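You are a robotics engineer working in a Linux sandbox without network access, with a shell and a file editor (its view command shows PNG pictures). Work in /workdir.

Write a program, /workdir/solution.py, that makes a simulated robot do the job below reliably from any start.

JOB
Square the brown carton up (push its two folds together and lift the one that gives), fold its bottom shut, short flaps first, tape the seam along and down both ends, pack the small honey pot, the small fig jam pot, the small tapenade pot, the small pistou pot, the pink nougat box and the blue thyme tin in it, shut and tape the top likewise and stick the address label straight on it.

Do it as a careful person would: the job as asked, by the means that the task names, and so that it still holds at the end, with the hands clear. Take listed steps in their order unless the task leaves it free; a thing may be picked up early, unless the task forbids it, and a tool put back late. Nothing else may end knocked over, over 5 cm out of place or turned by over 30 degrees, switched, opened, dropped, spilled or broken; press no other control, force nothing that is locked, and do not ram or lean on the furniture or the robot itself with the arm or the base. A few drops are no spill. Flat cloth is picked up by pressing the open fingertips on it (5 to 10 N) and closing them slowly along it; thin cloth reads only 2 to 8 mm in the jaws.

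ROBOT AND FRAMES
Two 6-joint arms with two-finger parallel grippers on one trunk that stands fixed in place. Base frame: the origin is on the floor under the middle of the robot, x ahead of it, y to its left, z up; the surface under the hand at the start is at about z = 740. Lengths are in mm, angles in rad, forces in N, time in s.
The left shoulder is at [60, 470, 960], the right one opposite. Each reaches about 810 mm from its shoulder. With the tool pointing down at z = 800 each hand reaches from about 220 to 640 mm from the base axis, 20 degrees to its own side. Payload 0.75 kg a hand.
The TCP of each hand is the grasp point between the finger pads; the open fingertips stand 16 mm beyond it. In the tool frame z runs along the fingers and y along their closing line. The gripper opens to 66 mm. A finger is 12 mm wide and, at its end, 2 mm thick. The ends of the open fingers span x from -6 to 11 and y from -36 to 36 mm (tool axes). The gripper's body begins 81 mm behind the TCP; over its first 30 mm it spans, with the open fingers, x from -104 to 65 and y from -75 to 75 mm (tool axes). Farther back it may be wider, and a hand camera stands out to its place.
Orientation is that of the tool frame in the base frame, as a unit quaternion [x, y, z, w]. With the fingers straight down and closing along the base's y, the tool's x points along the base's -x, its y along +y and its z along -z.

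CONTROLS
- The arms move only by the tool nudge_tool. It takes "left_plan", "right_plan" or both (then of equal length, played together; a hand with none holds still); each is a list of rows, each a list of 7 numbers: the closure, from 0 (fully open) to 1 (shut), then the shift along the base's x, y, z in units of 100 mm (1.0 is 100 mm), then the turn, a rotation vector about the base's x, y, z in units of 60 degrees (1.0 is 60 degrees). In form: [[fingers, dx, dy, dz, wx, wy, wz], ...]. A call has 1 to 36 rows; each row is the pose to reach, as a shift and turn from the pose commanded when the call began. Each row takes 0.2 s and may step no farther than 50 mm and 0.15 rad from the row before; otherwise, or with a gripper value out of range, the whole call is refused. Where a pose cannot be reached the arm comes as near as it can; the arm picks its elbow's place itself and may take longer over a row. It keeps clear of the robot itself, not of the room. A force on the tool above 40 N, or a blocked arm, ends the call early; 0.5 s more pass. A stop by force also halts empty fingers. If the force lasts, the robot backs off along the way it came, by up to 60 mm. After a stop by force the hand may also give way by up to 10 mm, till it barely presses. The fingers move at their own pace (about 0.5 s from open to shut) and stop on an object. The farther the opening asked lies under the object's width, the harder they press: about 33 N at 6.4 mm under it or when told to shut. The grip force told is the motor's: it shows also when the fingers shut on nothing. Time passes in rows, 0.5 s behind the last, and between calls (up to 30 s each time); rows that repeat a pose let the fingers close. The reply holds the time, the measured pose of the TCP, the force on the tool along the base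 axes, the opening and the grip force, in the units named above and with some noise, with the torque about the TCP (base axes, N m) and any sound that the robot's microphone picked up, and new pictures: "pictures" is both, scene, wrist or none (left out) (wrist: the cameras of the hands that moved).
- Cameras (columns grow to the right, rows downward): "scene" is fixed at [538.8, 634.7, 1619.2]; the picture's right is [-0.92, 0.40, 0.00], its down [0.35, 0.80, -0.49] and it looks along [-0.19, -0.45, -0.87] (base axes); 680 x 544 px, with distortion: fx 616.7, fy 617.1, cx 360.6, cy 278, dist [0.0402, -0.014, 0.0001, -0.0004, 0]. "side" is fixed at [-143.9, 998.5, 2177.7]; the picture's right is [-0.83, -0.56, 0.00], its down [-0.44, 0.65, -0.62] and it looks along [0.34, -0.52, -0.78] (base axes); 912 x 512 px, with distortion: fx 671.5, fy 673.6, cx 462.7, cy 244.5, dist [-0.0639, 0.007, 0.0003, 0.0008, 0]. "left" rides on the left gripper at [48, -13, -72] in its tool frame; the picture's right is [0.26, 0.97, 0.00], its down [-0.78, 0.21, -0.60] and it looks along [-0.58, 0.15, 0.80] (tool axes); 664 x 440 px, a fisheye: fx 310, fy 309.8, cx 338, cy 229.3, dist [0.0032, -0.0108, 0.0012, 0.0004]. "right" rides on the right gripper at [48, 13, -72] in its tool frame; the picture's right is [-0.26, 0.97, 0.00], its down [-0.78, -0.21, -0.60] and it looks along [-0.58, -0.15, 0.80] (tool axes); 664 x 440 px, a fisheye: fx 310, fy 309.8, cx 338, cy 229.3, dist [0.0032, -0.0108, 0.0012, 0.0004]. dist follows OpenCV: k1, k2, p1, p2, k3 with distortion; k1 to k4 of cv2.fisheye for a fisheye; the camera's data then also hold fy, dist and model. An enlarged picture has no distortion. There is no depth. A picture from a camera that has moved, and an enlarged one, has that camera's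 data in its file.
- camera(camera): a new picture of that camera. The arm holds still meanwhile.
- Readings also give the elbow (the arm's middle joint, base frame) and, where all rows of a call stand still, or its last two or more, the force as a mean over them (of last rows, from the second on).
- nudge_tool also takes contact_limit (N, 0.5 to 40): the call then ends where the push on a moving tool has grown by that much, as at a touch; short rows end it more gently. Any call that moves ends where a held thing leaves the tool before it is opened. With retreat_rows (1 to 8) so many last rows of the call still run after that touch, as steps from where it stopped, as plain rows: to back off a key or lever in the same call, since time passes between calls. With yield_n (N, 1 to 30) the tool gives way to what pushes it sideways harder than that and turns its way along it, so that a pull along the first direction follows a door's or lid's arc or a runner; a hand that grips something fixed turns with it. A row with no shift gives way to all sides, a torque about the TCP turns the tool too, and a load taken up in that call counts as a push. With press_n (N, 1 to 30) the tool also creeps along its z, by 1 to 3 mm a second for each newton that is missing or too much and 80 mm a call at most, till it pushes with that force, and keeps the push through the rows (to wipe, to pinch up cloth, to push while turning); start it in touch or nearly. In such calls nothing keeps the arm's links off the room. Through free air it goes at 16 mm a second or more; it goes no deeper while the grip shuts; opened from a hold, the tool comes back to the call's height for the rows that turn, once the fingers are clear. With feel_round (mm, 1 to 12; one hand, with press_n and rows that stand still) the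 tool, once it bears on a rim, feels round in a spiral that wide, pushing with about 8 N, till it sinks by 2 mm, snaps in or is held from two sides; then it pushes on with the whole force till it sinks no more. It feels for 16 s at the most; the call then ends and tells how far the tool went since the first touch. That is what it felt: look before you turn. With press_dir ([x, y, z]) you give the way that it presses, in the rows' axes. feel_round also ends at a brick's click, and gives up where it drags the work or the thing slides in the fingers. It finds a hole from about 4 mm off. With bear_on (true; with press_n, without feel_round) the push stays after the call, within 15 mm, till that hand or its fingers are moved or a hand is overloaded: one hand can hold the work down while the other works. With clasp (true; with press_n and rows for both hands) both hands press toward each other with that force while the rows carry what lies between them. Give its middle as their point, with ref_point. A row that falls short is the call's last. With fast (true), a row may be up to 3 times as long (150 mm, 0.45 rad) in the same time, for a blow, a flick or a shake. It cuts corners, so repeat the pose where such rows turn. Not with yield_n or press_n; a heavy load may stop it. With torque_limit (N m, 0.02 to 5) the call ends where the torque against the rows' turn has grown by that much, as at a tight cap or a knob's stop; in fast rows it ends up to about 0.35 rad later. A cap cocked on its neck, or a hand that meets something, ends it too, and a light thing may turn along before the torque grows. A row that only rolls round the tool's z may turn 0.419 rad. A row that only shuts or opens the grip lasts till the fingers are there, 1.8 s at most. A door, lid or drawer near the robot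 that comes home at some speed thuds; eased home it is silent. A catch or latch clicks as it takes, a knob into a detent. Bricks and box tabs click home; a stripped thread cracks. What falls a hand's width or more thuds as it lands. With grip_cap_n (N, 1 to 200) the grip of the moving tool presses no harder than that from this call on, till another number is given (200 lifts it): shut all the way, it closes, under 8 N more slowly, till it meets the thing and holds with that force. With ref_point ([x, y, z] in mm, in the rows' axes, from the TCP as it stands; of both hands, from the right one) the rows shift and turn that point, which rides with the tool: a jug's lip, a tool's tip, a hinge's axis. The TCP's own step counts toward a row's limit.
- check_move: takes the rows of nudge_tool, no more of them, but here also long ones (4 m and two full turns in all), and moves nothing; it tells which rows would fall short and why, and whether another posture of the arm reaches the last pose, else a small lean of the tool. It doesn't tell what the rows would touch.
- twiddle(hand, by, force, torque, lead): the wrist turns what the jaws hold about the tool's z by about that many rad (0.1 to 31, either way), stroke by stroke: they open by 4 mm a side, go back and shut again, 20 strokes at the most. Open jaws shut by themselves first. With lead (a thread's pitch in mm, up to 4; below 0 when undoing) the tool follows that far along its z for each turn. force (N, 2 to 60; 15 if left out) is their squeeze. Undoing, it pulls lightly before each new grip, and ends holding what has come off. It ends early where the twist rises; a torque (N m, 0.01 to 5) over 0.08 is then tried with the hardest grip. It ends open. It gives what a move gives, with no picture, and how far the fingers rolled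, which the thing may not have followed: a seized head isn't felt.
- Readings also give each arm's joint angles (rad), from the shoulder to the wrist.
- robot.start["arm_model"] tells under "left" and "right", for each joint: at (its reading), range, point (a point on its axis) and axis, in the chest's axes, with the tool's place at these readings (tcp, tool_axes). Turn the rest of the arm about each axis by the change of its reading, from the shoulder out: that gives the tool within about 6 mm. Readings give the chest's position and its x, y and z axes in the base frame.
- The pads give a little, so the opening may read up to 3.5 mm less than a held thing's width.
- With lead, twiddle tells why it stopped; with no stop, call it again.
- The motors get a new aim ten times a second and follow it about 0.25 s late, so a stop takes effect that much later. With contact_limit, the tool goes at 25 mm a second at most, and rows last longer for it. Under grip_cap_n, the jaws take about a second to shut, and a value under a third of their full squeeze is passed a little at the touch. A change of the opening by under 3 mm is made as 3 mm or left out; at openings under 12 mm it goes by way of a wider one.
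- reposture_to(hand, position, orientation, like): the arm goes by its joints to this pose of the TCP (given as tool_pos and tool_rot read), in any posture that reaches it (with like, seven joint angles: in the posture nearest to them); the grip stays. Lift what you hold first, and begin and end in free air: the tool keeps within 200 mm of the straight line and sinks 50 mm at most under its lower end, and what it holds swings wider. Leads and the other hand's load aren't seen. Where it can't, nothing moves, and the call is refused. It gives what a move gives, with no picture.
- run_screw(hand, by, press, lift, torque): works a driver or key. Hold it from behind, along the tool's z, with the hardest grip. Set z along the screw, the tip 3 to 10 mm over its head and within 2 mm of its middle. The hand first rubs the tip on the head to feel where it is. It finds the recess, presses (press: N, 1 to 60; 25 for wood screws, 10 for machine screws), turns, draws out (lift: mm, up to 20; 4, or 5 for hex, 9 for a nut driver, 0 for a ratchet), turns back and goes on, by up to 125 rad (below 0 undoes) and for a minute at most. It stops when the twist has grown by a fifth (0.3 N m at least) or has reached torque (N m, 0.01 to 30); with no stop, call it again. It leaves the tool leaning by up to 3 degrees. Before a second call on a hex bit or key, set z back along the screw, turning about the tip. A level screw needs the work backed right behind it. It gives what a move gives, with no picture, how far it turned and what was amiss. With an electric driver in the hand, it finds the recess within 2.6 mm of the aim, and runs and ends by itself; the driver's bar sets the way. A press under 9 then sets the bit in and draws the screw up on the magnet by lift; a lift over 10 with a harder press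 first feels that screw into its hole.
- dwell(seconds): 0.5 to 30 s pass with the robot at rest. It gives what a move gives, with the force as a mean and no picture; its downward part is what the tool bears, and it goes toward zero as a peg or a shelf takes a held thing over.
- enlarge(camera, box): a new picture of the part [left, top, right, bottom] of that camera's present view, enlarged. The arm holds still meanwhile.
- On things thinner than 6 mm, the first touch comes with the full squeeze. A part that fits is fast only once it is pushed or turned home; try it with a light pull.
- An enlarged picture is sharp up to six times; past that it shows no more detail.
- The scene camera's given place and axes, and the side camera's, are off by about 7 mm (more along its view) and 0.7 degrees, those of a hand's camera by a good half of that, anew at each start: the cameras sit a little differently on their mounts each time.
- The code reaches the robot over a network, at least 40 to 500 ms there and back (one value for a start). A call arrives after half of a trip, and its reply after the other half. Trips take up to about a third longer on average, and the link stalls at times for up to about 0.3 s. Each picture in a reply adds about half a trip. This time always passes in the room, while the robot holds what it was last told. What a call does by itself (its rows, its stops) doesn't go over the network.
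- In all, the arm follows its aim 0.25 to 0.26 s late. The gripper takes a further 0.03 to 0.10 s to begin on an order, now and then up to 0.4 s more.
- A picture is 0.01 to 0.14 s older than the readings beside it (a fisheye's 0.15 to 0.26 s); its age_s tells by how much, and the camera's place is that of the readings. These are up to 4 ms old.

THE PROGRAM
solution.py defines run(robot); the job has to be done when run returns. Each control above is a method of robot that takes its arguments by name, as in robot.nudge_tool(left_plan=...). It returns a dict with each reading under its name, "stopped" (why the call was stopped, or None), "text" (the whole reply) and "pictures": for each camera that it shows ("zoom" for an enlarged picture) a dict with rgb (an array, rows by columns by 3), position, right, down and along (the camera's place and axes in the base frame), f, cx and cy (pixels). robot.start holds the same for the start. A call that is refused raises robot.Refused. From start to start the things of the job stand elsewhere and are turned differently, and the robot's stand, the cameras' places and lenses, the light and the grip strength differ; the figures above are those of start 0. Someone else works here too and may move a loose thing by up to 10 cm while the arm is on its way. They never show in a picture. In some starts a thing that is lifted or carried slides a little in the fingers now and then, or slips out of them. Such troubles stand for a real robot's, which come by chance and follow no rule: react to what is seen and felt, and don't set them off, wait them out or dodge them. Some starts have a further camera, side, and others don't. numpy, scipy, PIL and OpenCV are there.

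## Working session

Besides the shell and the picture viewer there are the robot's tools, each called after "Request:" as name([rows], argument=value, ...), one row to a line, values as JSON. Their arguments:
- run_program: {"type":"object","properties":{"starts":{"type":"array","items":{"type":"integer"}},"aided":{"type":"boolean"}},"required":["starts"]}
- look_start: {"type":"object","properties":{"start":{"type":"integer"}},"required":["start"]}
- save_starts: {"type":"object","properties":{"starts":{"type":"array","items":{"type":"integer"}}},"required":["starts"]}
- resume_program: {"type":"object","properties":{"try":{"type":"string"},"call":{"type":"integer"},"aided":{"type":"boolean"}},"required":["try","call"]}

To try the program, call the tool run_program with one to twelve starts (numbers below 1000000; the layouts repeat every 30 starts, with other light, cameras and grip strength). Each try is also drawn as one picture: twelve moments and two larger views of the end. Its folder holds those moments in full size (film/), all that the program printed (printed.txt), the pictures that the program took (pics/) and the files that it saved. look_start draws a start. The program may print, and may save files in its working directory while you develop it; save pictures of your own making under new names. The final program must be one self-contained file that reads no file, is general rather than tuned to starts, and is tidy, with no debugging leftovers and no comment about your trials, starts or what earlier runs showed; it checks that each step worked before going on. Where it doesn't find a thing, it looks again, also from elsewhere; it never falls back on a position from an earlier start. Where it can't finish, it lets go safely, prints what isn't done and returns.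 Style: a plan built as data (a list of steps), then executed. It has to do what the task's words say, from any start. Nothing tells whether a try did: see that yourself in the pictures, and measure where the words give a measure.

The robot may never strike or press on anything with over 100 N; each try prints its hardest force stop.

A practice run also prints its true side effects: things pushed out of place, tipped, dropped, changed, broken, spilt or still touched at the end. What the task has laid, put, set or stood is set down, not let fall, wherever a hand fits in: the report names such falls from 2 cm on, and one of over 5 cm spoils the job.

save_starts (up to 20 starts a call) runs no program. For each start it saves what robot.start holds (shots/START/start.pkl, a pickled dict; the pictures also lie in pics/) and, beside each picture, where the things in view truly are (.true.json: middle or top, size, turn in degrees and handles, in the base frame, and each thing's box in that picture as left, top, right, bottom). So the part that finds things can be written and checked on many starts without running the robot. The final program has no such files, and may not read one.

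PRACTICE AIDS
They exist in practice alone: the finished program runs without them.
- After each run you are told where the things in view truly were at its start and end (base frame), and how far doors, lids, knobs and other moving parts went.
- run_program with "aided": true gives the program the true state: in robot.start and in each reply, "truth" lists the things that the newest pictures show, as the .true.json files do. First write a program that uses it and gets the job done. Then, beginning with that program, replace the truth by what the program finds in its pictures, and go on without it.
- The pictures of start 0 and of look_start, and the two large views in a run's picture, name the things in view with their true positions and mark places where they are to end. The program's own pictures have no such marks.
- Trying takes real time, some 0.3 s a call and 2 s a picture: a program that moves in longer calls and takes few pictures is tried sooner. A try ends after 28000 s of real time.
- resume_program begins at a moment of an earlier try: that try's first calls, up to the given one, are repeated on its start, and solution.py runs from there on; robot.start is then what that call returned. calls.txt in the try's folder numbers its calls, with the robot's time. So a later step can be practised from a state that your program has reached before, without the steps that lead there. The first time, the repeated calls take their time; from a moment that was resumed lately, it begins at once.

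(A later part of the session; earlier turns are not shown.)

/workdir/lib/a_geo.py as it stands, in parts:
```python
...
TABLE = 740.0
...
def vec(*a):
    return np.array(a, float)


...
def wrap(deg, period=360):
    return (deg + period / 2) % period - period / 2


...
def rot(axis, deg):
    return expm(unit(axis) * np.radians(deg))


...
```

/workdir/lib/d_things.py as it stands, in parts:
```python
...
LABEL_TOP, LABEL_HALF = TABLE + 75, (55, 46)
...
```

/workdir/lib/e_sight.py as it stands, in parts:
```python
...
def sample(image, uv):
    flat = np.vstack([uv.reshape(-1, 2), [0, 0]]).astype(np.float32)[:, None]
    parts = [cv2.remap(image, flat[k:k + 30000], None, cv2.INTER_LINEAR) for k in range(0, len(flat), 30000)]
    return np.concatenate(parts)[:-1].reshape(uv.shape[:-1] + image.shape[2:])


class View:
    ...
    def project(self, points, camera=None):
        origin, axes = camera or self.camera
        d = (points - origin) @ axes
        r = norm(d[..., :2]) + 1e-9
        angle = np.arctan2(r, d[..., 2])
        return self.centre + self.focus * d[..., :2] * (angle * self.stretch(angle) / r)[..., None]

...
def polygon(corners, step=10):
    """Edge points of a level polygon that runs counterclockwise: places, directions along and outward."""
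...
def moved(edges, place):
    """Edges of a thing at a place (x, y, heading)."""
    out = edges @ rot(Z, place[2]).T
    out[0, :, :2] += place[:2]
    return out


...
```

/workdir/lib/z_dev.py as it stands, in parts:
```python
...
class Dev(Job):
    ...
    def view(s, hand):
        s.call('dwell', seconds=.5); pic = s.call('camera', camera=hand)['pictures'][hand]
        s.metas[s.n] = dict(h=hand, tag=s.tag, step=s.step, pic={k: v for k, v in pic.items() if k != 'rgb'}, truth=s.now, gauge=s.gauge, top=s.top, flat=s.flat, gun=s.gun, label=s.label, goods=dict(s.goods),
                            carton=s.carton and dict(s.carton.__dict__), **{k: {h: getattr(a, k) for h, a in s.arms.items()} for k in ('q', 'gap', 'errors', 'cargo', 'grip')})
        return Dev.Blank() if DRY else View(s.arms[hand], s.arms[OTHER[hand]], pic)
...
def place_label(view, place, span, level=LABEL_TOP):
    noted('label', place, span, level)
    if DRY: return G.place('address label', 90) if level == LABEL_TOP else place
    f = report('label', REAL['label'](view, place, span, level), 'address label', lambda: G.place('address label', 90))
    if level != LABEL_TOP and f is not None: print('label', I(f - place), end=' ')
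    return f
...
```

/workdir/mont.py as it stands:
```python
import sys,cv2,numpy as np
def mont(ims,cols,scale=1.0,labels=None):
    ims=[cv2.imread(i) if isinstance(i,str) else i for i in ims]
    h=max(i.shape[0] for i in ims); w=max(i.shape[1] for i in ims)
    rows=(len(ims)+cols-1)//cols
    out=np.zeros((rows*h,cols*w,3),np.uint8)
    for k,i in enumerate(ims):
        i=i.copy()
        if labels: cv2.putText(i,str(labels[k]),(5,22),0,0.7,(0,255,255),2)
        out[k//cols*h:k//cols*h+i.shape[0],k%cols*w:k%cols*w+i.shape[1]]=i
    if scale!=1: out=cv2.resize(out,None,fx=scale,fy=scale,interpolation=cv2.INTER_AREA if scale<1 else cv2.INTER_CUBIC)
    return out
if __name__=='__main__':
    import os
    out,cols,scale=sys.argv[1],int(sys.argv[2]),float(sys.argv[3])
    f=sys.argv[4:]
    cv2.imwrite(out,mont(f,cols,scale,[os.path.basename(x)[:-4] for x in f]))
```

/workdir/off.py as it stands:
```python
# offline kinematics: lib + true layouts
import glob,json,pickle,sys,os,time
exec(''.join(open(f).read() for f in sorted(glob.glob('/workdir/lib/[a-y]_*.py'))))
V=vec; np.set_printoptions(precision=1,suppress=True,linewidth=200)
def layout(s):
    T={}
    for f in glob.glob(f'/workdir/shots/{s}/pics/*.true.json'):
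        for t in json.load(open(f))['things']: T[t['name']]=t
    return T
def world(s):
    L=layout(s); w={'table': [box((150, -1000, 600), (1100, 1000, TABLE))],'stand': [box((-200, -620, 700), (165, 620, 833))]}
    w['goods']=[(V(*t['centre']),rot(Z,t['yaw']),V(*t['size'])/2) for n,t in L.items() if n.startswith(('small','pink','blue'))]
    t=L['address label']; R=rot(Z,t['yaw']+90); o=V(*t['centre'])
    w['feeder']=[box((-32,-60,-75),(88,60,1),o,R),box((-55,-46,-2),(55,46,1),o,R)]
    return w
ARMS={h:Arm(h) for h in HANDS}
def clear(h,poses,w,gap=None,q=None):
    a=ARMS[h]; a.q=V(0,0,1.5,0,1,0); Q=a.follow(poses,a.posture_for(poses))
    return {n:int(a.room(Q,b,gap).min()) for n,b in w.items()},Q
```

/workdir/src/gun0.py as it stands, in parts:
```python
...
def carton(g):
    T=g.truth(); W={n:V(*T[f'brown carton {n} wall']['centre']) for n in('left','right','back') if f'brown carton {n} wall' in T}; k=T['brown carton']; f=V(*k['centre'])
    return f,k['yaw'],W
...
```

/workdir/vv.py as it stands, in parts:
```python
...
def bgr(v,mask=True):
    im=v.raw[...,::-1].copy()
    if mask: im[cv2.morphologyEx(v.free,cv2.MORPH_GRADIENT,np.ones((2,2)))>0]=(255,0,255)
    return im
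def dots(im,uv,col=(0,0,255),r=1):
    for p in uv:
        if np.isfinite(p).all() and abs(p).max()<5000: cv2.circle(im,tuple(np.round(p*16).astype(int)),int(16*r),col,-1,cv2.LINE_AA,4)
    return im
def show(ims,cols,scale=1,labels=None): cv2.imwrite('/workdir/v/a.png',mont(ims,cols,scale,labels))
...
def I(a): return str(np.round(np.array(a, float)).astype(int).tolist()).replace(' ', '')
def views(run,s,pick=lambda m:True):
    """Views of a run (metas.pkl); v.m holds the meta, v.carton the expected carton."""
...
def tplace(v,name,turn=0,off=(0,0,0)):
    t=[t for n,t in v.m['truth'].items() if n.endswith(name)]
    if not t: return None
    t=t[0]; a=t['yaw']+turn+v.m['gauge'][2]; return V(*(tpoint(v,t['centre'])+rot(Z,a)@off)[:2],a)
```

```bash
cd /workdir; sed -n 300,600p lib/g_job.py
```

```text
            self.go(right=[presser(5), presser(65), presser(90), presser(120)])
        fold('right')
        height = 72 * cos(most) / sin(most) + 2
        self.go(left=[self.holder(15, 37, 3), self.holder(15, 35, height + 20), self.holder(15, -25, height + 16), self.holder(15, -25, height)], step=10)
        self.go(right=pinch('right', most, 0, .85), hold=2)
        self.go(right=[pinch('right', most, 38, .85), (pinch('right', most, 38)[0] + vec(-8, -25, 50), None)])
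        self.hold_down()
        self.see_carton('right')
        self.holding = True

    def hold_down(self):
        self.go(left=[self.holder(12, -18, 3), self.holder(12, -18, 3, 10)], step=5, hold=1)
        if self.lag('left')[2] > 16:
            raise Trouble('the flaps do not go down')
        self.expect(self.carton.but(far=90, near=90, left=90, right=90))

    # ------------------------------------------------------------ the tape

    def gun_pose(self, roll, pitch, yaw, up=0, aside=0):
        """The right hand with the gun at its place on the table, rolled onto its belly and raised by its handle."""
        origin, axes = frame(self.gun)
        G = axes @ rot(Z, yaw) @ rot(Y, pitch) @ rot(X, roll)
        origin = origin + axes @ vec(-min(10, roll), aside, up - (GUN_RIM @ G.T)[:, 2].min())
        return origin + G @ GUN_HOLD, G @ GUN_GRIP

    def take_gun(self):
        arm = self.arms['right']
        if arm.load:
            self.put_gun()
        self.see_gun(self.gun, (110, 110, 25), 320)
        p, R = self.gun_pose(0, 0, 0)
        self.travel('right', (p + 90 * Z, R, .3), (p, R))
        self.go(right=(p + 55 * Z, R))
        self.settle('right')
        seen = place_gun(self.view('right'), self.gun, (12, 12, 4))
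        if seen is None:
            raise Trouble('the tape gun is not where it was')
        self.gun = seen
        p, R = self.gun_pose(0, 0, 0)
        self.go(right=[(p + 30 * Z, R), (p, R)], step=12)
        self.go(right=(p, R, 1), hold=3, limits={'grip_cap_n': 200})
        if not 18 < arm.gap < 28:
            raise Trouble('the hand missed the tape gun')
        del self.things['gun']
        self.nod = self.slid = 0
        arm.cargo = (np.vstack([box_skin(b) for b in GUN_BOXES]) - GUN_HOLD) @ GUN_GRIP
        self.go(right=[self.gun_pose(*r) for r in GUN_ROLL[1:]], step=10, turn=4)
        arm.load = .4, GUN_GRIP.T @ vec(85, 15, -3)
        self.go(right=self.gun_pose(75, 35, -14, 100), step=10)

    def put_gun(self):
        arm = self.arms['right']
        self.go(right=self.gun_pose(*GUN_ROLL[-1], 25), step=15)
        self.go(right=self.gun_pose(*GUN_ROLL[-1]), step=6)
        arm.unload()
        self.go(right=[self.gun_pose(*r) for r in GUN_ROLL[-2::-1]], step=10, turn=4)
        self.go(right=(None, None, .3), hold=2)
        self.shift('right', 90 * Z)
        self.things['gun'] = gun_boxes(self.gun)

    def roller(self, x, z, pitch, along=0, down=0):
        """The right hand with the gun's roller at this place on the seam, where it pushes along it and down.
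        Under load the gun twists, nods and slides in the grip, and the hand makes up for that."""
        G = self.carton.axes @ rot(Y, pitch) @ rot(X, 90)
        reach, force = -G @ GUN_HOLD, self.carton.axes @ vec(along, 0, -down)
        torque = np.cross(reach, force) / 1000
        moment = (torque + np.cross(G @ vec(85, 15, 0), 3.9 * Z) / 1000) @ G[:, 2]
        twist = np.sign(moment) * np.interp(abs(moment), (0, .5, .8, 1.1), (0, 1.5, 9.5, 14))
        return (self.carton.at(x, 0, RIM + 2 + ROLLER + z) - reach - self.slid * G[:, 0],
                G @ rot(Z, twist) @ rot(Y, -self.nod) @ GUN_GRIP, None, np.r_[force, torque])

    def tape(self, **how):
        """Tape the seam and both ends, take the hands back, and see that the strip is there."""
        arm = self.arms['right']
        if self.nod or not arm.load:
            self.take_gun()
        if not self.holding:
            self.travel('left', self.holder(12, -40, 110), self.holder(12, -15, 3))
            self.go(left=self.holder(12, -40, 70), step=10)
            self.hold_down()
        self.holding, self.guesses = False, [self.carton.but(left=53, right=53)]
        try:
            self.roll_tape(**how)
        finally:
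            p, R = arm.pose()
            x = (p - R @ GUN_GRIP.T @ GUN_HOLD - self.carton.middle) @ self.carton.axes[:, 0]
            out = -25 if x < -LONG else 10 if x > LONG else 0
            self.go(right=[(p + self.carton.axes @ vec(out, 0, 7), R, None, NO_PUSH), self.roller(x + 1.8 * out, 32, np.interp(x, (-100, 0), (60, 90))),
                           self.roller(min(x + 1.8 * out, 80), 100, 55)], step=8)
            x, y, _ = (self.arms['left'].tip() - self.carton.middle) @ self.carton.axes
            self.go(left=[self.holder(x, y, 3), self.holder(x - 10, y + 40, 70)])
            self.go(right=[self.gun_pose(85, 40, -5, 260, 170), self.gun_pose(75, 35, -14, 100)], step=15)
        if min(self.see_carton('left').flaps.values()) < 90:
            raise Trouble('the flaps have sprung open')
        for part, point, where in (('seam', (0, 0, RIM), (130, 60, 280)), ('near', (-LONG, 0, RIM - 25), (125, 30, 230)),
                                   ('far', (LONG, 0, RIM - 25), (68, 30, 220))):
            self.find(f'the tape ({part})', lambda view: is_taped(view, self.carton, part), 'left', self.carton.at(*point), *where)

    def roll_tape(self, weight, lead, pitch):
        """Roll a strip up the far end, along the seam and down the near end, and cut it there, while the left hand bears on
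        the flaps with a weight. The roller starts a lead to the right, as it veers left. On the near end the gun has this pitch."""
        carton, end, off = self.carton, LONG + CARD + ROLLER, np.zeros(2)

        def roller(x, z, *more):
            return self.roller(x + off[0], z + off[1], *more)

        def lag():
            return self.lag('right', -GUN_HOLD @ GUN_GRIP) @ carton.axes

        def press(way, x, z, pitch, along, down, nod=0):
            """Press the roller this way on a face, and note how far from its expected place that is met."""
            touch = roller(x, z, pitch)
            self.nod += nod
            self.go(right=[touch, roller(x, z, pitch, along, down)], step=5, turn=3)
            if lag() @ way > 13:
                raise Trouble('the roller slipped off the carton')
            off[:] += np.clip(lag() @ way, -12, 12) * way[::2]
            self.go(right=roller(x, z, pitch, along, down), step=5)

        def aside(z):
            return roller_aside(self.view('left'), carton, LANDING, z, lag()[1]) - lag()[1]

        def steer(right):
            self.nod += np.degrees(right / -GUN_HOLD[0])

        x, y, _ = (self.arms['left'].tip() - carton.middle) @ carton.axes
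        self.go(left=self.holder(x, y, 3, weight, 3))
        self.go(right=[roller(end, 45, 80), roller(LANDING, 35, 100), roller(LANDING, 16, 100)], step=20, turn=4)
        steer(.6 * aside(14 + lag()[2]) + lead + self.veer)
        self.go(right=[roller(LANDING + 15, 22, 95), roller(end + 16, 18, 85), roller(end + 10, -LEG_END, 92)], step=15, turn=4)
        press(-X, end, -LEG_END, 92, -LEG_PRESS, 0)
        self.go(right=roller(end, -12, 92, -LEG_PRESS), step=5)
        off[0], self.nod, self.slid = 0, self.nod + 4, 5
        self.go(right=[roller(end - 8, -17, 96), roller(end - 8, 14, 100), roller(LANDING, 14, 100)], step=6, turn=3)
        press(-Z, LANDING, 0, 100, -1, 8)
        left = aside(0)
        steer(left)
        self.veer += np.clip(left / 2, -4, 6)
        if abs(left) > 5:
            self.go(right=[roller(LANDING, 5, 100), roller(LANDING, 0, 100), roller(LANDING, 0, 100, -1, 8)], step=5)
        self.go(left=[self.holder(x, y, 10), self.holder(x, 10, 14), self.holder(0, 58, 14), self.holder(0, 58, 3, 14)], step=8)
        self.go(right=roller(-TOP_END, 0, 100, -1, 8), step=8)
        self.go(right=[roller(-TOP_END, 1, 100), roller(-97, 3, 70), roller(-97, 3, pitch)], left=self.holder(0, 58, 3, weight, -3), step=10, turn=5)
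        self.go(right=[roller(-112, 3, pitch), roller(-end - 6, -9, pitch), roller(-end - 6, -LEG_START, pitch)], step=5)
        off[1] -= np.clip(lag()[2], 0, 8)
        press(X, -end, -LEG_START, pitch, LEG_PRESS, 1, 6)
        self.go(right=roller(-end, -LEG_END, pitch, LEG_PRESS, 1), step=5)
        self.go(right=[roller(-end, -LEG_END, 48, 5), roller(-end - 2, -LEG_END, 56, 4), roller(-end - 5, -LEG_END, 64, 4)], step=8, turn=4)

    # ------------------------------------------------------------ the goods

    def pack(self, name, spot, grips):
        """Set one of the goods on a spot of the carton's floor. Grips are the ways the hand can stand there: yaw, pitch, lean."""
        end, span = self.carton.at(*spot, CARD / 2 - SHORT_RIM), 120 if name in self.packed else 30
        if name not in self.packed:
            self.fetch(name, end, grips)
        self.packed[name] = self.find(f'the packed {name}', lambda view: place_good(view, name, end, span, end[2]), 'left', self.carton.middle, 110, 82, 300)

    def fetch(self, name, end, grips):
        arm, carton, size = self.arms['left'], self.carton, GOODS[name]
        hold = vec(0 if size is POT else 14, 0, size[2] - 18)

        def closure(spare):
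            return max(0, 1 - (size[1] + spare) / 66)

        def hand(p, axes, grip, up=0, closed=None):
            return tip_at(p + axes @ hold + up * Z, axes @ grip, closed)

        def way(place, turn, grip):
            start, axes = frame((*place[:2], place[2] + turn), BOARD)
            back, clear = wrap(heading(carton.axes[:, 0]) - place[2] - turn), (start[1] - carton.middle[1] - 195) / (start[1] - end[1])
            return [hand(start, axes, grip, up, closed) for up, closed in ((60, closure(17)), (40, None), (0, None), (60, None))] + [
                hand(start + t * (end - start), rot(Z, back * t) @ axes, grip, 205) for t in np.linspace(np.clip(clear, 0, .5), 1, 4)]

        place = self.see_good(name, self.goods[name], 300)
        options = [(turn, rot(Z, yaw) @ aim(-Z, X) @ rot(Y, pitch) @ rot(X, lean), k) for k, (yaw, pitch, lean) in enumerate(grips)
                   for turn in range(0, 360, 20 if size is POT else 180)]
        turn, grip, _ = max(options, key=lambda o: self.ease('left', way(place, *o[:2]), [name, 'board']) - abs(wrap(place[2] + o[0])) / 20000 - .03 * o[2])
        above, hover, *rest = way(place, turn, grip)
        self.travel('left', above, *rest, hand(end, carton.axes, grip))
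        self.go(left=hover, step=15)
        self.settle('left')
        seen = place_good(self.view('left'), name, place, 12, BOARD)
        if seen is None or abs(wrap(seen[2] - place[2], 180)) > 12:
            raise Trouble(f'the {name} is not where it was')
        place = vec(*seen[:2], place[2] + wrap(seen[2] - place[2], 180))
        _, hover, down, *carry = way(place, turn, grip)
        self.go(left=[hover, down], step=8)
        if self.lag('left')[2] > 7:
            raise Trouble(f'the fingers did not get round the {name}')
        self.go(left=(None, None, 1), hold=5, limits={'grip_cap_n': 12})
        if abs(arm.gap - size[1] + 2) > 6:
            self.go(left=(None, None, closure(17)), hold=2, limits={'grip_cap_n': 200})
            raise Trouble(f'the hand missed the {name}')
        del self.things[name]
        arm.cargo, arm.load = (box_skin(good_box(name, place), 15) - down[0]) @ down[1], (.1, 16 * Z)
        inside = (arm.skin(arm.follow([*carry, hand(end, carton.axes, grip)], arm.q)[-1:], size[1] + 8)[0] - carton.middle) @ carton.axes
        inside = inside[inside[:, 2] < RIM + FLAP]
        middle = end - carton.axes @ ((inside.min(0) + inside.max(0)) / 2 * [1, 1, 0])
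        try:
            self.go(left=[*carry, hand(middle, carton.axes, grip, 205)])
            self.settle('left')
            self.go(left=[hand(p, carton.axes, grip, up) for p, up in ((middle, 56), (end, 50), (end, 10))], step=12)
            self.go(left=hand(end, carton.axes, grip, -5), step=4)
            if self.lag('left')[2] > 16:
                raise Trouble(f'the {name} does not reach the floor of the carton')
        except Trouble:
            here = arm.pose()[0]
            if arm.load:
                back = carry[:1] + [w for w in carry[1:] if norm((w[0] - down[0])[:2]) < norm((here - down[0])[:2])]
                self.go(left=[(vec(*here[:2], back[-1][0][2]), None), *back[::-1], down], step=15)
            elif abs(here[1] - carton.middle[1]) < WIDE:
                self.packed[name] = end
            arm.unload()
            self.go(left=(None, None, closure(12)), hold=3, limits={'grip_cap_n': 200})
            raise
        arm.unload()
        self.packed[name] = end
        self.go(left=hand(end, carton.axes, grip, -3, closure(9)), hold=3)
        self.go(left=[hand(p, carton.axes, grip, up) for p, up in ((end, 40), (middle, 56), (middle, 205))], step=15, limits={'grip_cap_n': 200})

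    # ------------------------------------------------------------ the label

    def wiper(self, x, y, z, force=0):
        return self.holder(x, LABEL_ASIDE + y, 3 + z, force, grip=.6)

    def see_label(self, z, droop, span):
        """How far the label is off its place, z above the carton and drooping by an angle, as the left hand's camera sees it."""
        p, level = self.carton.at(0, LABEL_ASIDE, RIM + 2 + z), rot(self.carton.axes[:, 1], -droop)
        place = vec(*p[:2], heading(self.carton.axes[:, 0]))

        def measure(view):
            view.camera = p + level @ (view.camera[0] - p), level @ view.camera[1]
            return place_label(view, place, span, p[2])

        return self.find('the label', measure, 'left', p, 130, 70, 260) - place

    def lay_label(self):
        """Take the label by its free end, lay it along the seam on one flap and press its other end on."""
        self.label = self.find('the label', lambda view: place_label(view, self.label, (110, 110, 25)), 'right', vec(*self.label[:2], LABEL_TOP), 160, 60, 240)
        origin, axes = frame(self.label, LABEL_TOP)
        self.things['feeder'], off = feeder_boxes(self.label), np.zeros(3)

        def hand(tilt):
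            return rot(Y, tilt) @ rot(Z, -15) @ aim(X, Y)

        def pinch(x, z, tilt, grip=None):
            return tip_at(origin + axes @ vec(x - LABEL_HALF[0] + 13, 0, z), axes @ hand(tilt), grip)

        def lay(x, z, tilt):
            turn = rot(Z, -off[2])
            middle = self.carton.at(0, LABEL_ASIDE, RIM + 2 + z) - turn @ vec(*off[:2], 0)
            return tip_at(middle + turn @ self.carton.axes[:, 0] * x, turn @ self.carton.axes @ hand(tilt))

        self.travel('right', pinch(-38, 15, 22, .6), pinch(0, 0, 22), lay(-38, 70, 5), lay(-42, 6, 22))
        self.go(right=pinch(-25, 6, 22))
        self.settle('right')
        self.go(right=pinch(0, 0, 22), step=8)
        self.go(right=(None, None, 1), hold=3)
        self.go(right=[pinch(-4, 8, 19), pinch(-15, 38, 14)], step=5)
        self.go(right=[pinch(-25, 90, 8), lay(-38, 70, 5)], step=15)
        self.settle('right')
        try:
            off[:] = self.see_label(60, 16, (25, 25, 27))
        except Trouble:
            self.go(right=[pinch(-25, 90, 8), pinch(-15, 38, 14), pinch(0, 2, 20), pinch(0, 2, 20, .6), pinch(-38, 15, 22)], step=10)
            raise
        self.labelled, self.things['label'] = True, [box((-60, -50, 0), (60, 50, 70), self.carton.at(0, LABEL_ASIDE, RIM), self.carton.axes)]
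        self.travel('left', self.wiper(27, 120, 70), self.wiper(27, 0, 0))
        del self.things['label']
        self.go(right=lay(-38, 45, 7), step=10)
        self.go(right=[lay(-38, 28, 7), lay(-41, 14, 15), lay(-42, 6, 22)], step=4, turn=3)
        self.go(left=[self.wiper(27, 0, 30), self.wiper(27, 0, 0), self.wiper(27, 0, 0, 8)], step=10)
        self.go(left=self.wiper(12, 0, 0, 8), step=5)
        self.go(right=(None, None, .85), hold=2)
        self.go(right=[lay(-68, 6, 22), lay(-74, 25, 22)], step=5)
        self.go(right=[lay(-85, 50, 22), lay(-115, 85, 22)])

    def stick_label(self):
        """Lay the label on, wipe it down from end to end, and see that it is straight."""
        if self.labelled:
            self.travel('left', self.wiper(12, 0, 50), self.wiper(12, 0, 0))
            self.go(left=[self.wiper(12, 0, 0), self.wiper(12, 0, 0, 8)], step=10)
        else:
            self.lay_label()
        self.go(left=[self.wiper(-34, 0, 0, 8), self.wiper(34, 0, 0, 8)], step=8)
        self.go(left=[self.wiper(34, 0, 0), self.wiper(34, 0, 20), self.wiper(20, 130, 90)])
        if abs(self.see_label(0, 0, (40, 40, 27))[2]) > 8:
            raise Trouble('the label is not straight')
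```

```bash
cd /workdir; cat lib/z_dev.py; cat vv.py; cat t70.py; cat mk3.sh; cat t60.py
```

```text
import pickle, time, traceback
np.set_printoptions(precision=1, suppress=True, linewidth=200)
V = vec
def I(a): return str(np.round(np.array(a, float)).astype(int).tolist()).replace(' ', '')
class Dev(Job):
    class Blank: camera = (X, EYE3); free = np.ones((9, 9), np.float32); project = lambda s, p: 0 * p[:, :2] + 3
    def __init__(s, robot):
        s.n = 0; s.log = {}; s.metas = {}; s.top = False; s.gauge = np.zeros(3); s.step = 0; s.known = {}; s.tag = ''; s.trace = []
        Job.__init__(s, robot); s.note({})
        if STATE:
            arms = STATE.pop('arms'); s.__dict__.update(STATE)
            for h in HANDS: s.arms[h].__dict__.update(arms[h])
            s.note({})
    def note(s, r):
        Job.note(s, r); T = s.last.get('truth') or []
        s.now = {t['name']: t for t in (T['things'] if isinstance(T, dict) else T)}; s.known.update(s.now)
    def call(s, name, **k):
        r = Job.call(s, name, **k); s.n += 1
        extra = [l for l in r['text'].split('\n') if l and not l.startswith(('stops so far', 'stopped in', 'clock', 'left_', 'right_', 'chest', 'left joints', 'right joints'))]
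        s.trace.append(dict(n=s.n, step=s.step, name=name, t=s.last['clock'], extra=extra, truth=s.now, goal={h: a.goal for h, a in s.arms.items()}, lag={h: s.lag(h) for h in HANDS}, pose={h: a.pose() for h, a in s.arms.items()}, gap={h: a.gap for h, a in s.arms.items()}, force={h: s.last[h + '_ft_force'] for h in HANDS}, torque={h: s.last[h + '_ft_torque'] for h in HANDS}, rlag=s.lag('right', -GUN_HOLD @ GUN_GRIP), grasp={h: s.last[h + '_grasp_force'] for h in HANDS}))
        if r['stopped']: print(f'#{s.n} STOPPED', end=' ')
        return r
    def go(s, *a, **k):
        Job.go(s, *a, **k); s.trace[-1].update(lag={h: s.lag(h) for h in HANDS}, rlag=s.lag('right', -GUN_HOLD @ GUN_GRIP))
    def lag(s, *a): return np.zeros(3) if DRY else Job.lag(s, *a)
    def save(s):
        s.log[s.n] = pickle.dumps({**{k: v for k, v in s.__dict__.items() if k not in ('robot', 'guesses', 'last', 'log', 'metas', 'trace', 'arms', 'carton', 'now')}, 'carton': s.carton and s.carton.__dict__, 'arms': {h: a.__dict__ for h, a in s.arms.items()}})
        if not DRY: pickle.dump(s.log, open('states.pkl', 'wb')); pickle.dump(s.metas, open('metas.pkl', 'wb')); pickle.dump(s.trace, open('trace.pkl', 'wb'))
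    def view(s, hand):
        s.call('dwell', seconds=.5); pic = s.call('camera', camera=hand)['pictures'][hand]
        s.metas[s.n] = dict(h=hand, tag=s.tag, step=s.step, pic={k: v for k, v in pic.items() if k != 'rgb'}, truth=s.now, gauge=s.gauge, top=s.top, flat=s.flat, gun=s.gun, label=s.label, goods=dict(s.goods),
                            carton=s.carton and dict(s.carton.__dict__), **{k: {h: getattr(a, k) for h, a in s.arms.items()} for k in ('q', 'gap', 'errors', 'cargo', 'grip')})
        return Dev.Blank() if DRY else View(s.arms[hand], s.arms[OTHER[hand]], pic)
    def rows(s, ways, step, turn, start='goal'):
        r = Job.rows(s, ways, step, turn, start)
        if start == 'goal': s.watch(r)
        return r
    def watch(s, rows):
        if not DRY: return
        Qs = {h: s.arms[h].follow(rows[h], s.arms[h].q) for h in rows}
        for h, Q in Qs.items():
            a = s.arms[h]; gap = 66 * (1 - rows[h][-1][2]) if not len(a.cargo) else 30; w = {}
            if ((Q < LIMITS[:, 0] + .03) | (Q > LIMITS[:, 1] - .03)).any() or abs(Q[:, 4]).min() < .25 or Q[:, 2].min() < .72 or abs(np.diff(Q, axis=0, prepend=a.q[None])).max() > .5: NEAR.append((s.step, h[0], 'LIMIT', int(np.degrees(min(np.minimum(Q - LIMITS[:, 0], LIMITS[:, 1] - Q).min(), abs(Q[:, 4]).min() - .25, Q[:, 2].min() - .72))), s.n, I(np.degrees(Q[[0, -1]]))))
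            for name, bs in s.things.items():
                if name not in SKIP and name != PLAN[s.step][2].get('name') and (name, PLAN[s.step][1]) != ('gun', 'take_gun'):
                    d = a.room(Q, bs, gap).min()
                    if d < 8: NEAR.append((s.step, h[0], name, round(d), s.n, ''))
            o = OTHER[h]; d = min(a.room(Q[k:k + 1], s.arms[o].boxes(Qs[o][k] if o in Qs else None), gap).min() for k in range(0, len(Q), 2))
            if d < 12 and PLAN[s.step][1] != 'tape': NEAR.append((s.step, h[0], 'arm', round(d), s.n, ''))
    # ---- truth in the calibrated frame
    def point(s, p): return rot(Z, s.gauge[2]) @ V(*p) + V(*s.gauge[:2], 0)
    def place(s, name, turn=0, off=(0, 0, 0)):
        t = s.known[name]; a = t['yaw'] + turn + s.gauge[2]; return V(*(s.point(t['centre']) + rot(Z, a) @ off)[:2], a)
    def true_carton(s, k):
        ends = ('top', 'bottom') if s.top else ('bottom', 'top'); W = dict(left='front', right='back', far='right' if s.top else 'left', near='left' if s.top else 'right'); T = s.now
        def make(x): return k.but(k.middle[:2] + x[:2], rot(Z, x[2]) @ k.axes, x[3])
        def res(x):
            c = make(x); r = [x / 1000]
            for n, w in W.items():
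                t = T.get('brown carton' + (f' {w} wall' if w != 'front' else ''))
                if t: r.append(c.wall(n)[0] - s.point(t['centre']))
                for e, end in zip((1, -1), ends):
                    t = T.get(f'brown carton {w} {end} flap')
                    if t: r.append(c.flap(n, 0, e)[0] - s.point(t['pivot']))
            return np.concatenate(r)
        o = least_squares(res, np.zeros(4)); c = make(o.x)
        return c.but(**{n: T[f'brown carton {w} {ends[0]} flap']['now'] for n, w in W.items() if f'brown carton {w} {ends[0]} flap' in T}), o.x, abs(o.fun).max(), len(o.fun) // 3 - 1
    def calibrate(s):
        if DRY:
            s.things['unknown'] = []; s.flat = s.place('brown carton', 90); s.things['carton'] = flat_boxes(s.flat); return
        s.tag = 'cal'; Job.calibrate(s)
        if not s.known: return
        t = s.place('brown carton', 90); s.gauge[2] = s.flat[2] - t[2]; s.gauge[:2] = s.flat[:2] - s.point(V(*t[:2], 0))[:2]
    def look(s, hand, *a):
        s.tag = 'look'; return Job.look(s, hand, *a)
    def other_end(s): Job.other_end(s); s.top = True
    def true_good(s, n):
        name = [m for m in s.known if n in m][0]; t = s.known[name]; p = s.place(name, 90 * (t['size'][0] < t['size'][1])); p[2] *= GOODS[n] is not POT; return p
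def noted(tag, *args):
    if not DRY: m = G.metas[G.n]; m['tag'] = tag; m.setdefault('asked', []).append((tag, *args))
def near(p, place, span): return p if (abs(p - place)[:2] <= np.broadcast_to(span, 3)[:2]).all() else None
REAL = dict(flat=place_flat, carton=place_carton, gun=place_gun, label=place_label, good=place_good, tape=is_taped, aside=roller_aside)
def report(what, f, name, true, lim=(5, 5, 2.5)):
    if f is None: print(f'({what} unseen #{G.n})', end=' ')
    elif any(name in n for n in G.now):
        e = f - true(); e[2] = wrap(e[2], 180)
        if (abs(e) > lim).any(): print(f'({what} err {I(e)} #{G.n})', end=' ')
    return f
def place_flat(view, place):
    noted('flat', place)
    return place if DRY else report('flat', REAL['flat'](view, place), 'carton back wall', lambda: G.place('brown carton', 90))
def place_carton(view, carton):
    noted('carton')
    if DRY: return carton
    c = REAL['carton'](view, carton)
    if c is None: print(f'(carton unseen #{G.n})', end=' '); return c
    d = np.r_[(c.middle - carton.middle)[:2], np.degrees(logm(c.axes @ carton.axes.T))[2], c.skew, [c.flaps[n] - carton.flaps[n] for n in FLAPS]]
    if (abs(d) > (20, 20, 5, 8, 9, 9, 6, 6)).any(): print(f'(carton off {I(d)})', end=' ')
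    if G.now:
        t, x, r, n = G.true_carton(c); e = np.r_[-x[:3], c.skew - x[3], [c.flaps[n] - t.flaps[n] for n in FLAPS]]
        if n > 2 and (r > 6 or (abs(e) > (5, 6.5, 2.2, 4, 9, 9, 7, 7)).any()): print(f'(carton err {I(e)} res {r:.0f} #{G.n})', end=' ')
    return c
def place_gun(view, place, span):
    noted('gun', place, span)
    if not DRY: return report('gun', REAL['gun'](view, place, span), 'tape gun', lambda: G.place('red tape gun', 0, (141.5, -50.5, 0)), (8, 8, 2.5))
    if 'red tape gun' not in G.known: G.known['red tape gun'] = dict(centre=V(*G.known['address label']['centre']) + (-52 - 40 * (SN % 3 - 1), -141, 0), yaw=0)
    return G.place('red tape gun', 0, (141.5, -50.5, 0))
def place_label(view, place, span, level=LABEL_TOP):
    noted('label', place, span, level)
    if DRY: return G.place('address label', 90) if level == LABEL_TOP else place
    f = report('label', REAL['label'](view, place, span, level), 'address label', lambda: G.place('address label', 90))
    if level != LABEL_TOP and f is not None: print('label', I(f - place), end=' ')
    return f
def place_good(view, name, place, span, foot):
    noted('good', name, place, span, foot)
    if DRY: return V(*place[:2], 0) if foot != BOARD else G.true_good(name)
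    f = REAL['good'](view, name, place, span, foot)
    if f is None and span > 50 and name != PLAN[G.step][2].get('name'): return f
    if f is not None and foot != BOARD and norm(f[:2] - place[:2]) > 8: print(f'(in {I(f[:2] - place[:2])})', end=' ')
    return report(name, f, name, lambda: G.true_good(name), (5, 5, 4))
def is_taped(view, carton, part):
    noted('tape', part); ok = DRY or REAL['tape'](view, carton, part)
    if not ok: print(f'({part} unseen #{G.n})', end=' ')
    return ok
def roller_aside(view, carton, x, z, e):
    noted('roller', x, z)
    if DRY: return 6
    y = REAL['aside'](view, carton, x, z, e); k = G.now.get('red tape gun'); t = ''
    if k:
        R = G.arms['right'].pose()[1] @ GUN_GRIP.T; h = G.point(k['handles'][0]); d = unit(G.point(k['centre']) - h); w = unit(R[:, 2] - d * (R[:, 2] @ d)); u = rot(w, -10.36) @ d
        t = I((h + 234.5 * u - 33.5 * np.cross(w, u) - carton.at(0, 0, RIM + 14)) @ carton.axes)
    print(f'roller{y:.0f}{"?" * (y is e)}{t}', end=' '); return y
NEAR = []; SKIP = ('carton', 'table')
def run(robot):
    global G
    G = g = Dev(robot)
    if isinstance(g.carton, dict): k = Carton((0, 0), EYE3); k.__dict__.update(g.carton); g.carton = k
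    if STATE and 'holding' not in STATE: g.holding = PLAN[g.step][1] in ('take_gun', 'tape')
    try:
        for g.step in range(g.step, min(LAST + 1, len(PLAN))):
            g.save(); print(f'{g.step}#{g.n}', end=' ')
            if not g.attempt(*PLAN[g.step]):
                print('\nDRY TROUBLE' if DRY else 'GAVE UP', g.step, g.n); g.give_up(); g.n += .5; return
        g.step += 1; print(f'[end] #{g.n} {g.last["clock"]:.0f}s')
    finally: g.save()
from off import *
from mont import mont
def load_views(run,s):
    L=pickle.load(open('runs/%03d_start%d/views.pkl'%(run,s),'rb')); A={h:Arm(h) for h in HANDS}; out=[]
    for d in L:
        for h in HANDS:
            A[h].q=d['q'][h]; A[h].gap=d['gap'][h]; A[h].grip=1-min(d['gap'][h],66)/66
            if 'errors' in d: A[h].errors=d['errors'][h].copy(); A[h].cargo=d['cargo'][h]
        pic={**d['pic'],'rgb':cv2.imdecode(d['pic']['rgb'],1)}; v=View(A[d['h']],A[OTHER[d['h']]],pic); v.raw=pic['rgb']; v.tag=d['tag']; v.truth=d['truth']; v.d=d; out.append(v)
    return out,A
def bgr(v,mask=True):
    im=v.raw[...,::-1].copy()
    if mask: im[cv2.morphologyEx(v.free,cv2.MORPH_GRADIENT,np.ones((2,2)))>0]=(255,0,255)
    return im
def dots(im,uv,col=(0,0,255),r=1):
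    for p in uv:
        if np.isfinite(p).all() and abs(p).max()<5000: cv2.circle(im,tuple(np.round(p*16).astype(int)),int(16*r),col,-1,cv2.LINE_AA,4)
    return im
def show(ims,cols,scale=1,labels=None): cv2.imwrite('/workdir/v/a.png',mont(ims,cols,scale,labels))
if os.path.exists('/workdir/v/a.png'): os.remove('/workdir/v/a.png')
def I(a): return str(np.round(np.array(a, float)).astype(int).tolist()).replace(' ', '')
def views(run,s,pick=lambda m:True):
    """Views of a run (metas.pkl); v.m holds the meta, v.carton the expected carton."""
    d='/workdir/runs/%03d_start%d/'%(run,s); M=pickle.load(open(d+'metas.pkl','rb')); F=[f for f in sorted(glob.glob(d+'pics/*.png')) if not os.path.basename(f).startswith('000')]; out=[]
    for (n,m),f in zip(M.items(),F[-len(M):] if len(F)>len(M) and 'resumed' in next(iter(M.values())) else F):
        if not pick(m): continue
        A={h:Arm(h) for h in HANDS}
        for h in HANDS:
            for k in('q','gap','errors','cargo','grip'): setattr(A[h],k,m[k][h])
        pic={**m['pic'],'rgb':cv2.imread(f)[...,::-1]}; v=View(A[m['h']],A[OTHER[m['h']]],pic); v.raw=pic['rgb']; v.m=m; v.tag=m['tag']; v.n=n; v.name=f'{run}/{s}/{m["step"]}'; v.carton=None
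        if m['carton']: v.carton=Carton((0,0),EYE3); v.carton.__dict__.update(m['carton'])
        out.append(v)
    return out
def tpoint(v,p): g=v.m['gauge']; return rot(Z,g[2])@V(*p)+V(*g[:2],0)
def tplace(v,name,turn=0,off=(0,0,0)):
    t=[t for n,t in v.m['truth'].items() if n.endswith(name)]
    if not t: return None
    t=t[0]; a=t['yaw']+turn+v.m['gauge'][2]; return V(*(tpoint(v,t['centre'])+rot(Z,a)@off)[:2],a)
from vv import *
vs=views(83,7,lambda m:m['step']==16); ims=[]
for v in vs:
    im=bgr(v,False)
    for a in v.m.get('asked',[]):
        if a[0]=='good':
            f=place_good(v,*a[1:]); print(v.n,a[1],None if f is None else I(f),'%.2f'%place_good.score, I(tplace(v,a[1])) if tplace(v,a[1]) is not None else '')
            if f is not None: cv2.putText(im,a[1][:3],tuple(v.project(V(*f[:2],a[4]+42)[None])[0].astype(int)),0,.6,(0,0,255),2)
    ims.append(im)
show(ims[:4],2,.9)
#!/bin/bash
# mk3.sh LAST [run call start] : dev build into solution.py (extra overrides from exp/over.py)
cd /workdir; cat lib/[a-y]_*.py lib/z_dev.py > solution.py
python3 - "$1" "$2" "$3" "$4" >> solution.py <<'P'
import sys,pickle,glob
print('DRY=False; LAST=%s'%sys.argv[1])
if not sys.argv[2]: print('STATE=None')
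else:
    d=glob.glob('runs/%03d_start%s'%(int(sys.argv[2]),sys.argv[4]))[0]
    print('STATE=pickle.loads(%r)'%pickle.load(open(d+'/states.pkl','rb'))[int(sys.argv[3])])
P
[ -f exp/over.py ] && cat exp/over.py >> solution.py
true
# t60.py RUN S first last : every call, with carton truth
from tr import *
for c in trace(int(sys.argv[1]),int(sys.argv[2])):
    if int(sys.argv[3])<=c['n']<=int(sys.argv[4]) and c['name'] not in('dwell',):
        T=c['truth']; k=T.get('brown carton',{}); fl=' '.join(sorted(n.split()[2][0]+'=%.0f'%t['now'] for n,t in T.items() if 'flap' in n and abs(t['now'])>1.5 and ('top' in n)==(c['step']>13)))
        print(c['n'],c['name'][:3],*[I(c['pose'][h][0])+I(c['lag'][h])*int(norm(c["lag"][h])>5) for h in HANDS],I([*k['centre'][:2],k['yaw']]) if k else '',fl,*[e[:60] for e in c['extra']])
```

```bash
cd /workdir
cat > t71.py <<'E'
from vv import *
run,s=int(sys.argv[1]),int(sys.argv[2])
vs=views(run,s,lambda m:m['tag']=='label'); ims=[]
for v in vs:
    im=bgr(v,False)
    for a in v.m.get('asked',[]):
        f=place_label(v,*a[1:]); t=tplace(v,'address label',90); print(v.n,None if f is None else I(f),I(t) if t is not None else '')
        rect=polygon([(x*55,y*46,a[3]) for x,y in((-1,-1),(1,-1),(1,1),(-1,1))])
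        if f is not None: dots(im,v.project(moved(rect,f)[0]))
        if t is not None: dots(im,v.project(moved(rect,t)[0]),(0,255,0))
    ims.append(im)
show(ims[:4],2,1)
E
OMP_NUM_THREADS=1 python3 t71.py 84 85
```

```text
59 [512,-306,-2] [513,-304,-2]
512 [542,-314,-3] [513,-304,-2]
529 [542,-315,-4] [514,-304,-2]
548 [542,-308,-4] [514,-304,-2]
566 [542,-308,-3] [514,-303,-2]
```

View /workdir/v/a.png

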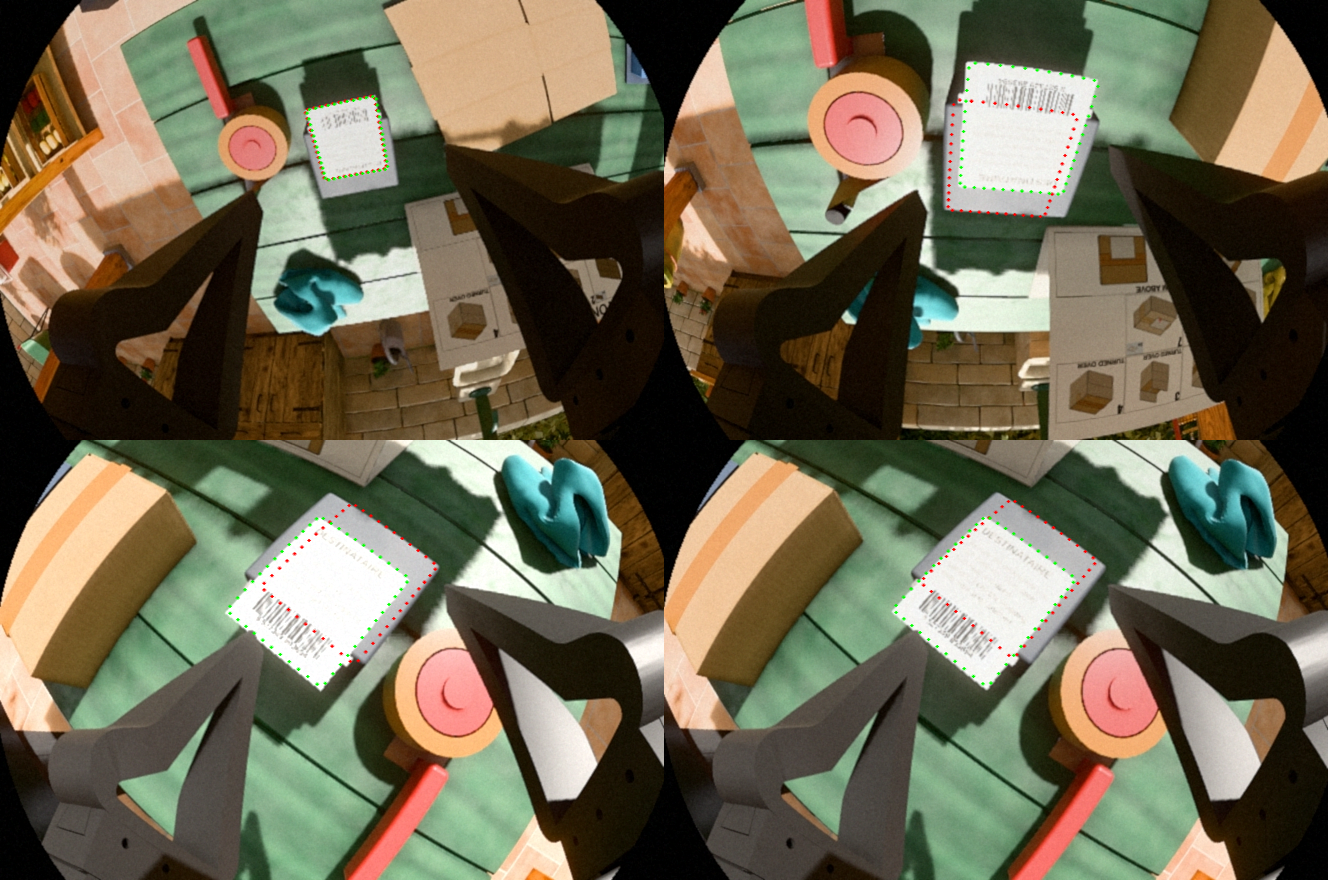

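```bash
cd /workdir; cp -r lib old/lib084; cat off.py | head -30; cat > t72.py <<'E'
from vv import *
import time
from multiprocessing import Pool
def label2(view, place, span, level=LABEL_TOP):
    rim = polygon([(x * LABEL_HALF[0], y * LABEL_HALF[1], level) for x, y in ((-1, -1), (1, -1), (1, 1), (-1, 1))], 7)
    white = np.log(cv2.morphologyEx(view.rgb[..., 2], cv2.MORPH_CLOSE, np.ones((5, 5))) + 12)
    white[view.free < .5] = np.nan
    def steps(turn, shifts, width):
        points, _, out = rim @ rot(Z, turn).T
        inside, outside = (sample(white, view.project(points + s * width * out + shifts)) for s in (-1, 1))
        return np.nan_to_num(inside - outside)
    for width, enough in ((6, .08), (2.5, .15), (1.2, .3)):
        grid = [np.linspace(-s, s, 2 * int(np.ceil(s / width * 1.4)) + 1) + p for p, s in zip(place, span)]
        shifts = np.stack(np.meshgrid(grid[0], grid[1], 0), -1).reshape(-1, 1, 3)
        scores = np.array([np.tanh(steps(turn, shifts, width) / enough).mean(1) for turn in grid[2]])
        k, n = np.unravel_index(scores.argmax(), scores.shape)
        place, span = vec(*shifts[n, 0, :2], grid[2][k]), [1.3 * width] * 3
    return place, (steps(place[2], shifts[n], 3.5) > .06).mean()
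def job(d):
    run,s=d; out=[]
    try: vs=views(run,s,lambda m:m['tag']=='label' and 'asked' in m)
    except Exception as e: return []
    for v in vs:
        a=v.m['asked'][0]
        if len(a)<4: a=(*a,LABEL_TOP)
        if 830<a[3] and a[3]>TABLE+130:
            p=V(*a[1][:2],a[3]); L=rot(v.carton.axes[:,1],-16); v.camera=p+L@(v.camera[0]-p),L@v.camera[1]
        t0=time.time(); f,sh=label2(v,*a[1:]); t1=time.time()-t0; o=place_label(v,*a[1:]); t=tplace(v,'address label',90)
        out.append((run,s,v.n,v.m['step'],a[3],f,sh,o,t,t1))
    return out
if __name__=='__main__':
    D=[(int(d[5:8]),int(d.split('start')[1])) for d in sorted(glob.glob('runs/0[6-9]*_start*')) if int(d[5:8])>=67 and os.path.exists(d+'/metas.pkl')]
    R=sum(Pool(8).map(job,D),[]); pickle.dump(R,open('t72.pkl','wb'))
    for run,s,n,step,lev,f,sh,o,t,t1 in R:
        w=lambda e:I([e[0],e[1],wrap(e[2],180)])
        print(run,s,n,step,int(lev),'new',w(f-t) if t is not None else '-','%.2f'%sh,'old',None if o is None else w(o-t) if t is not None else w(o-f),'%.1f'%t1)
E
nproc; OMP_NUM_THREADS=1 python3 t72.py > t72.txt; wc -l t72.txt; awk '$5==815' t72.txt | cut -d' ' -f1-4,7,8,10 | paste - - - | column -t | head -60
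```

```text
# offline kinematics: lib + true layouts
import glob,json,pickle,sys,os,time
exec(''.join(open(f).read() for f in sorted(glob.glob('/workdir/lib/[a-y]_*.py'))))
V=vec; np.set_printoptions(precision=1,suppress=True,linewidth=200)
def layout(s):
    T={}
    for f in glob.glob(f'/workdir/shots/{s}/pics/*.true.json'):
        for t in json.load(open(f))['things']: T[t['name']]=t
    return T
def world(s):
    L=layout(s); w={'table': [box((150, -1000, 600), (1100, 1000, TABLE))],'stand': [box((-200, -620, 700), (165, 620, 833))]}
    w['goods']=[(V(*t['centre']),rot(Z,t['yaw']),V(*t['size'])/2) for n,t in L.items() if n.startswith(('small','pink','blue'))]
    t=L['address label']; R=rot(Z,t['yaw']+90); o=V(*t['centre'])
    w['feeder']=[box((-32,-60,-75),(88,60,1),o,R),box((-55,-46,-2),(55,46,1),o,R)]
    return w
ARMS={h:Arm(h) for h in HANDS}
def clear(h,poses,w,gap=None,q=None):
    a=ARMS[h]; a.q=V(0,0,1.5,0,1,0); Q=a.follow(poses,a.posture_for(poses))
    return {n:int(a.room(Q,b,gap).min()) for n,b in w.items()},Q
2
138 t72.txtbash: column: command not found
```

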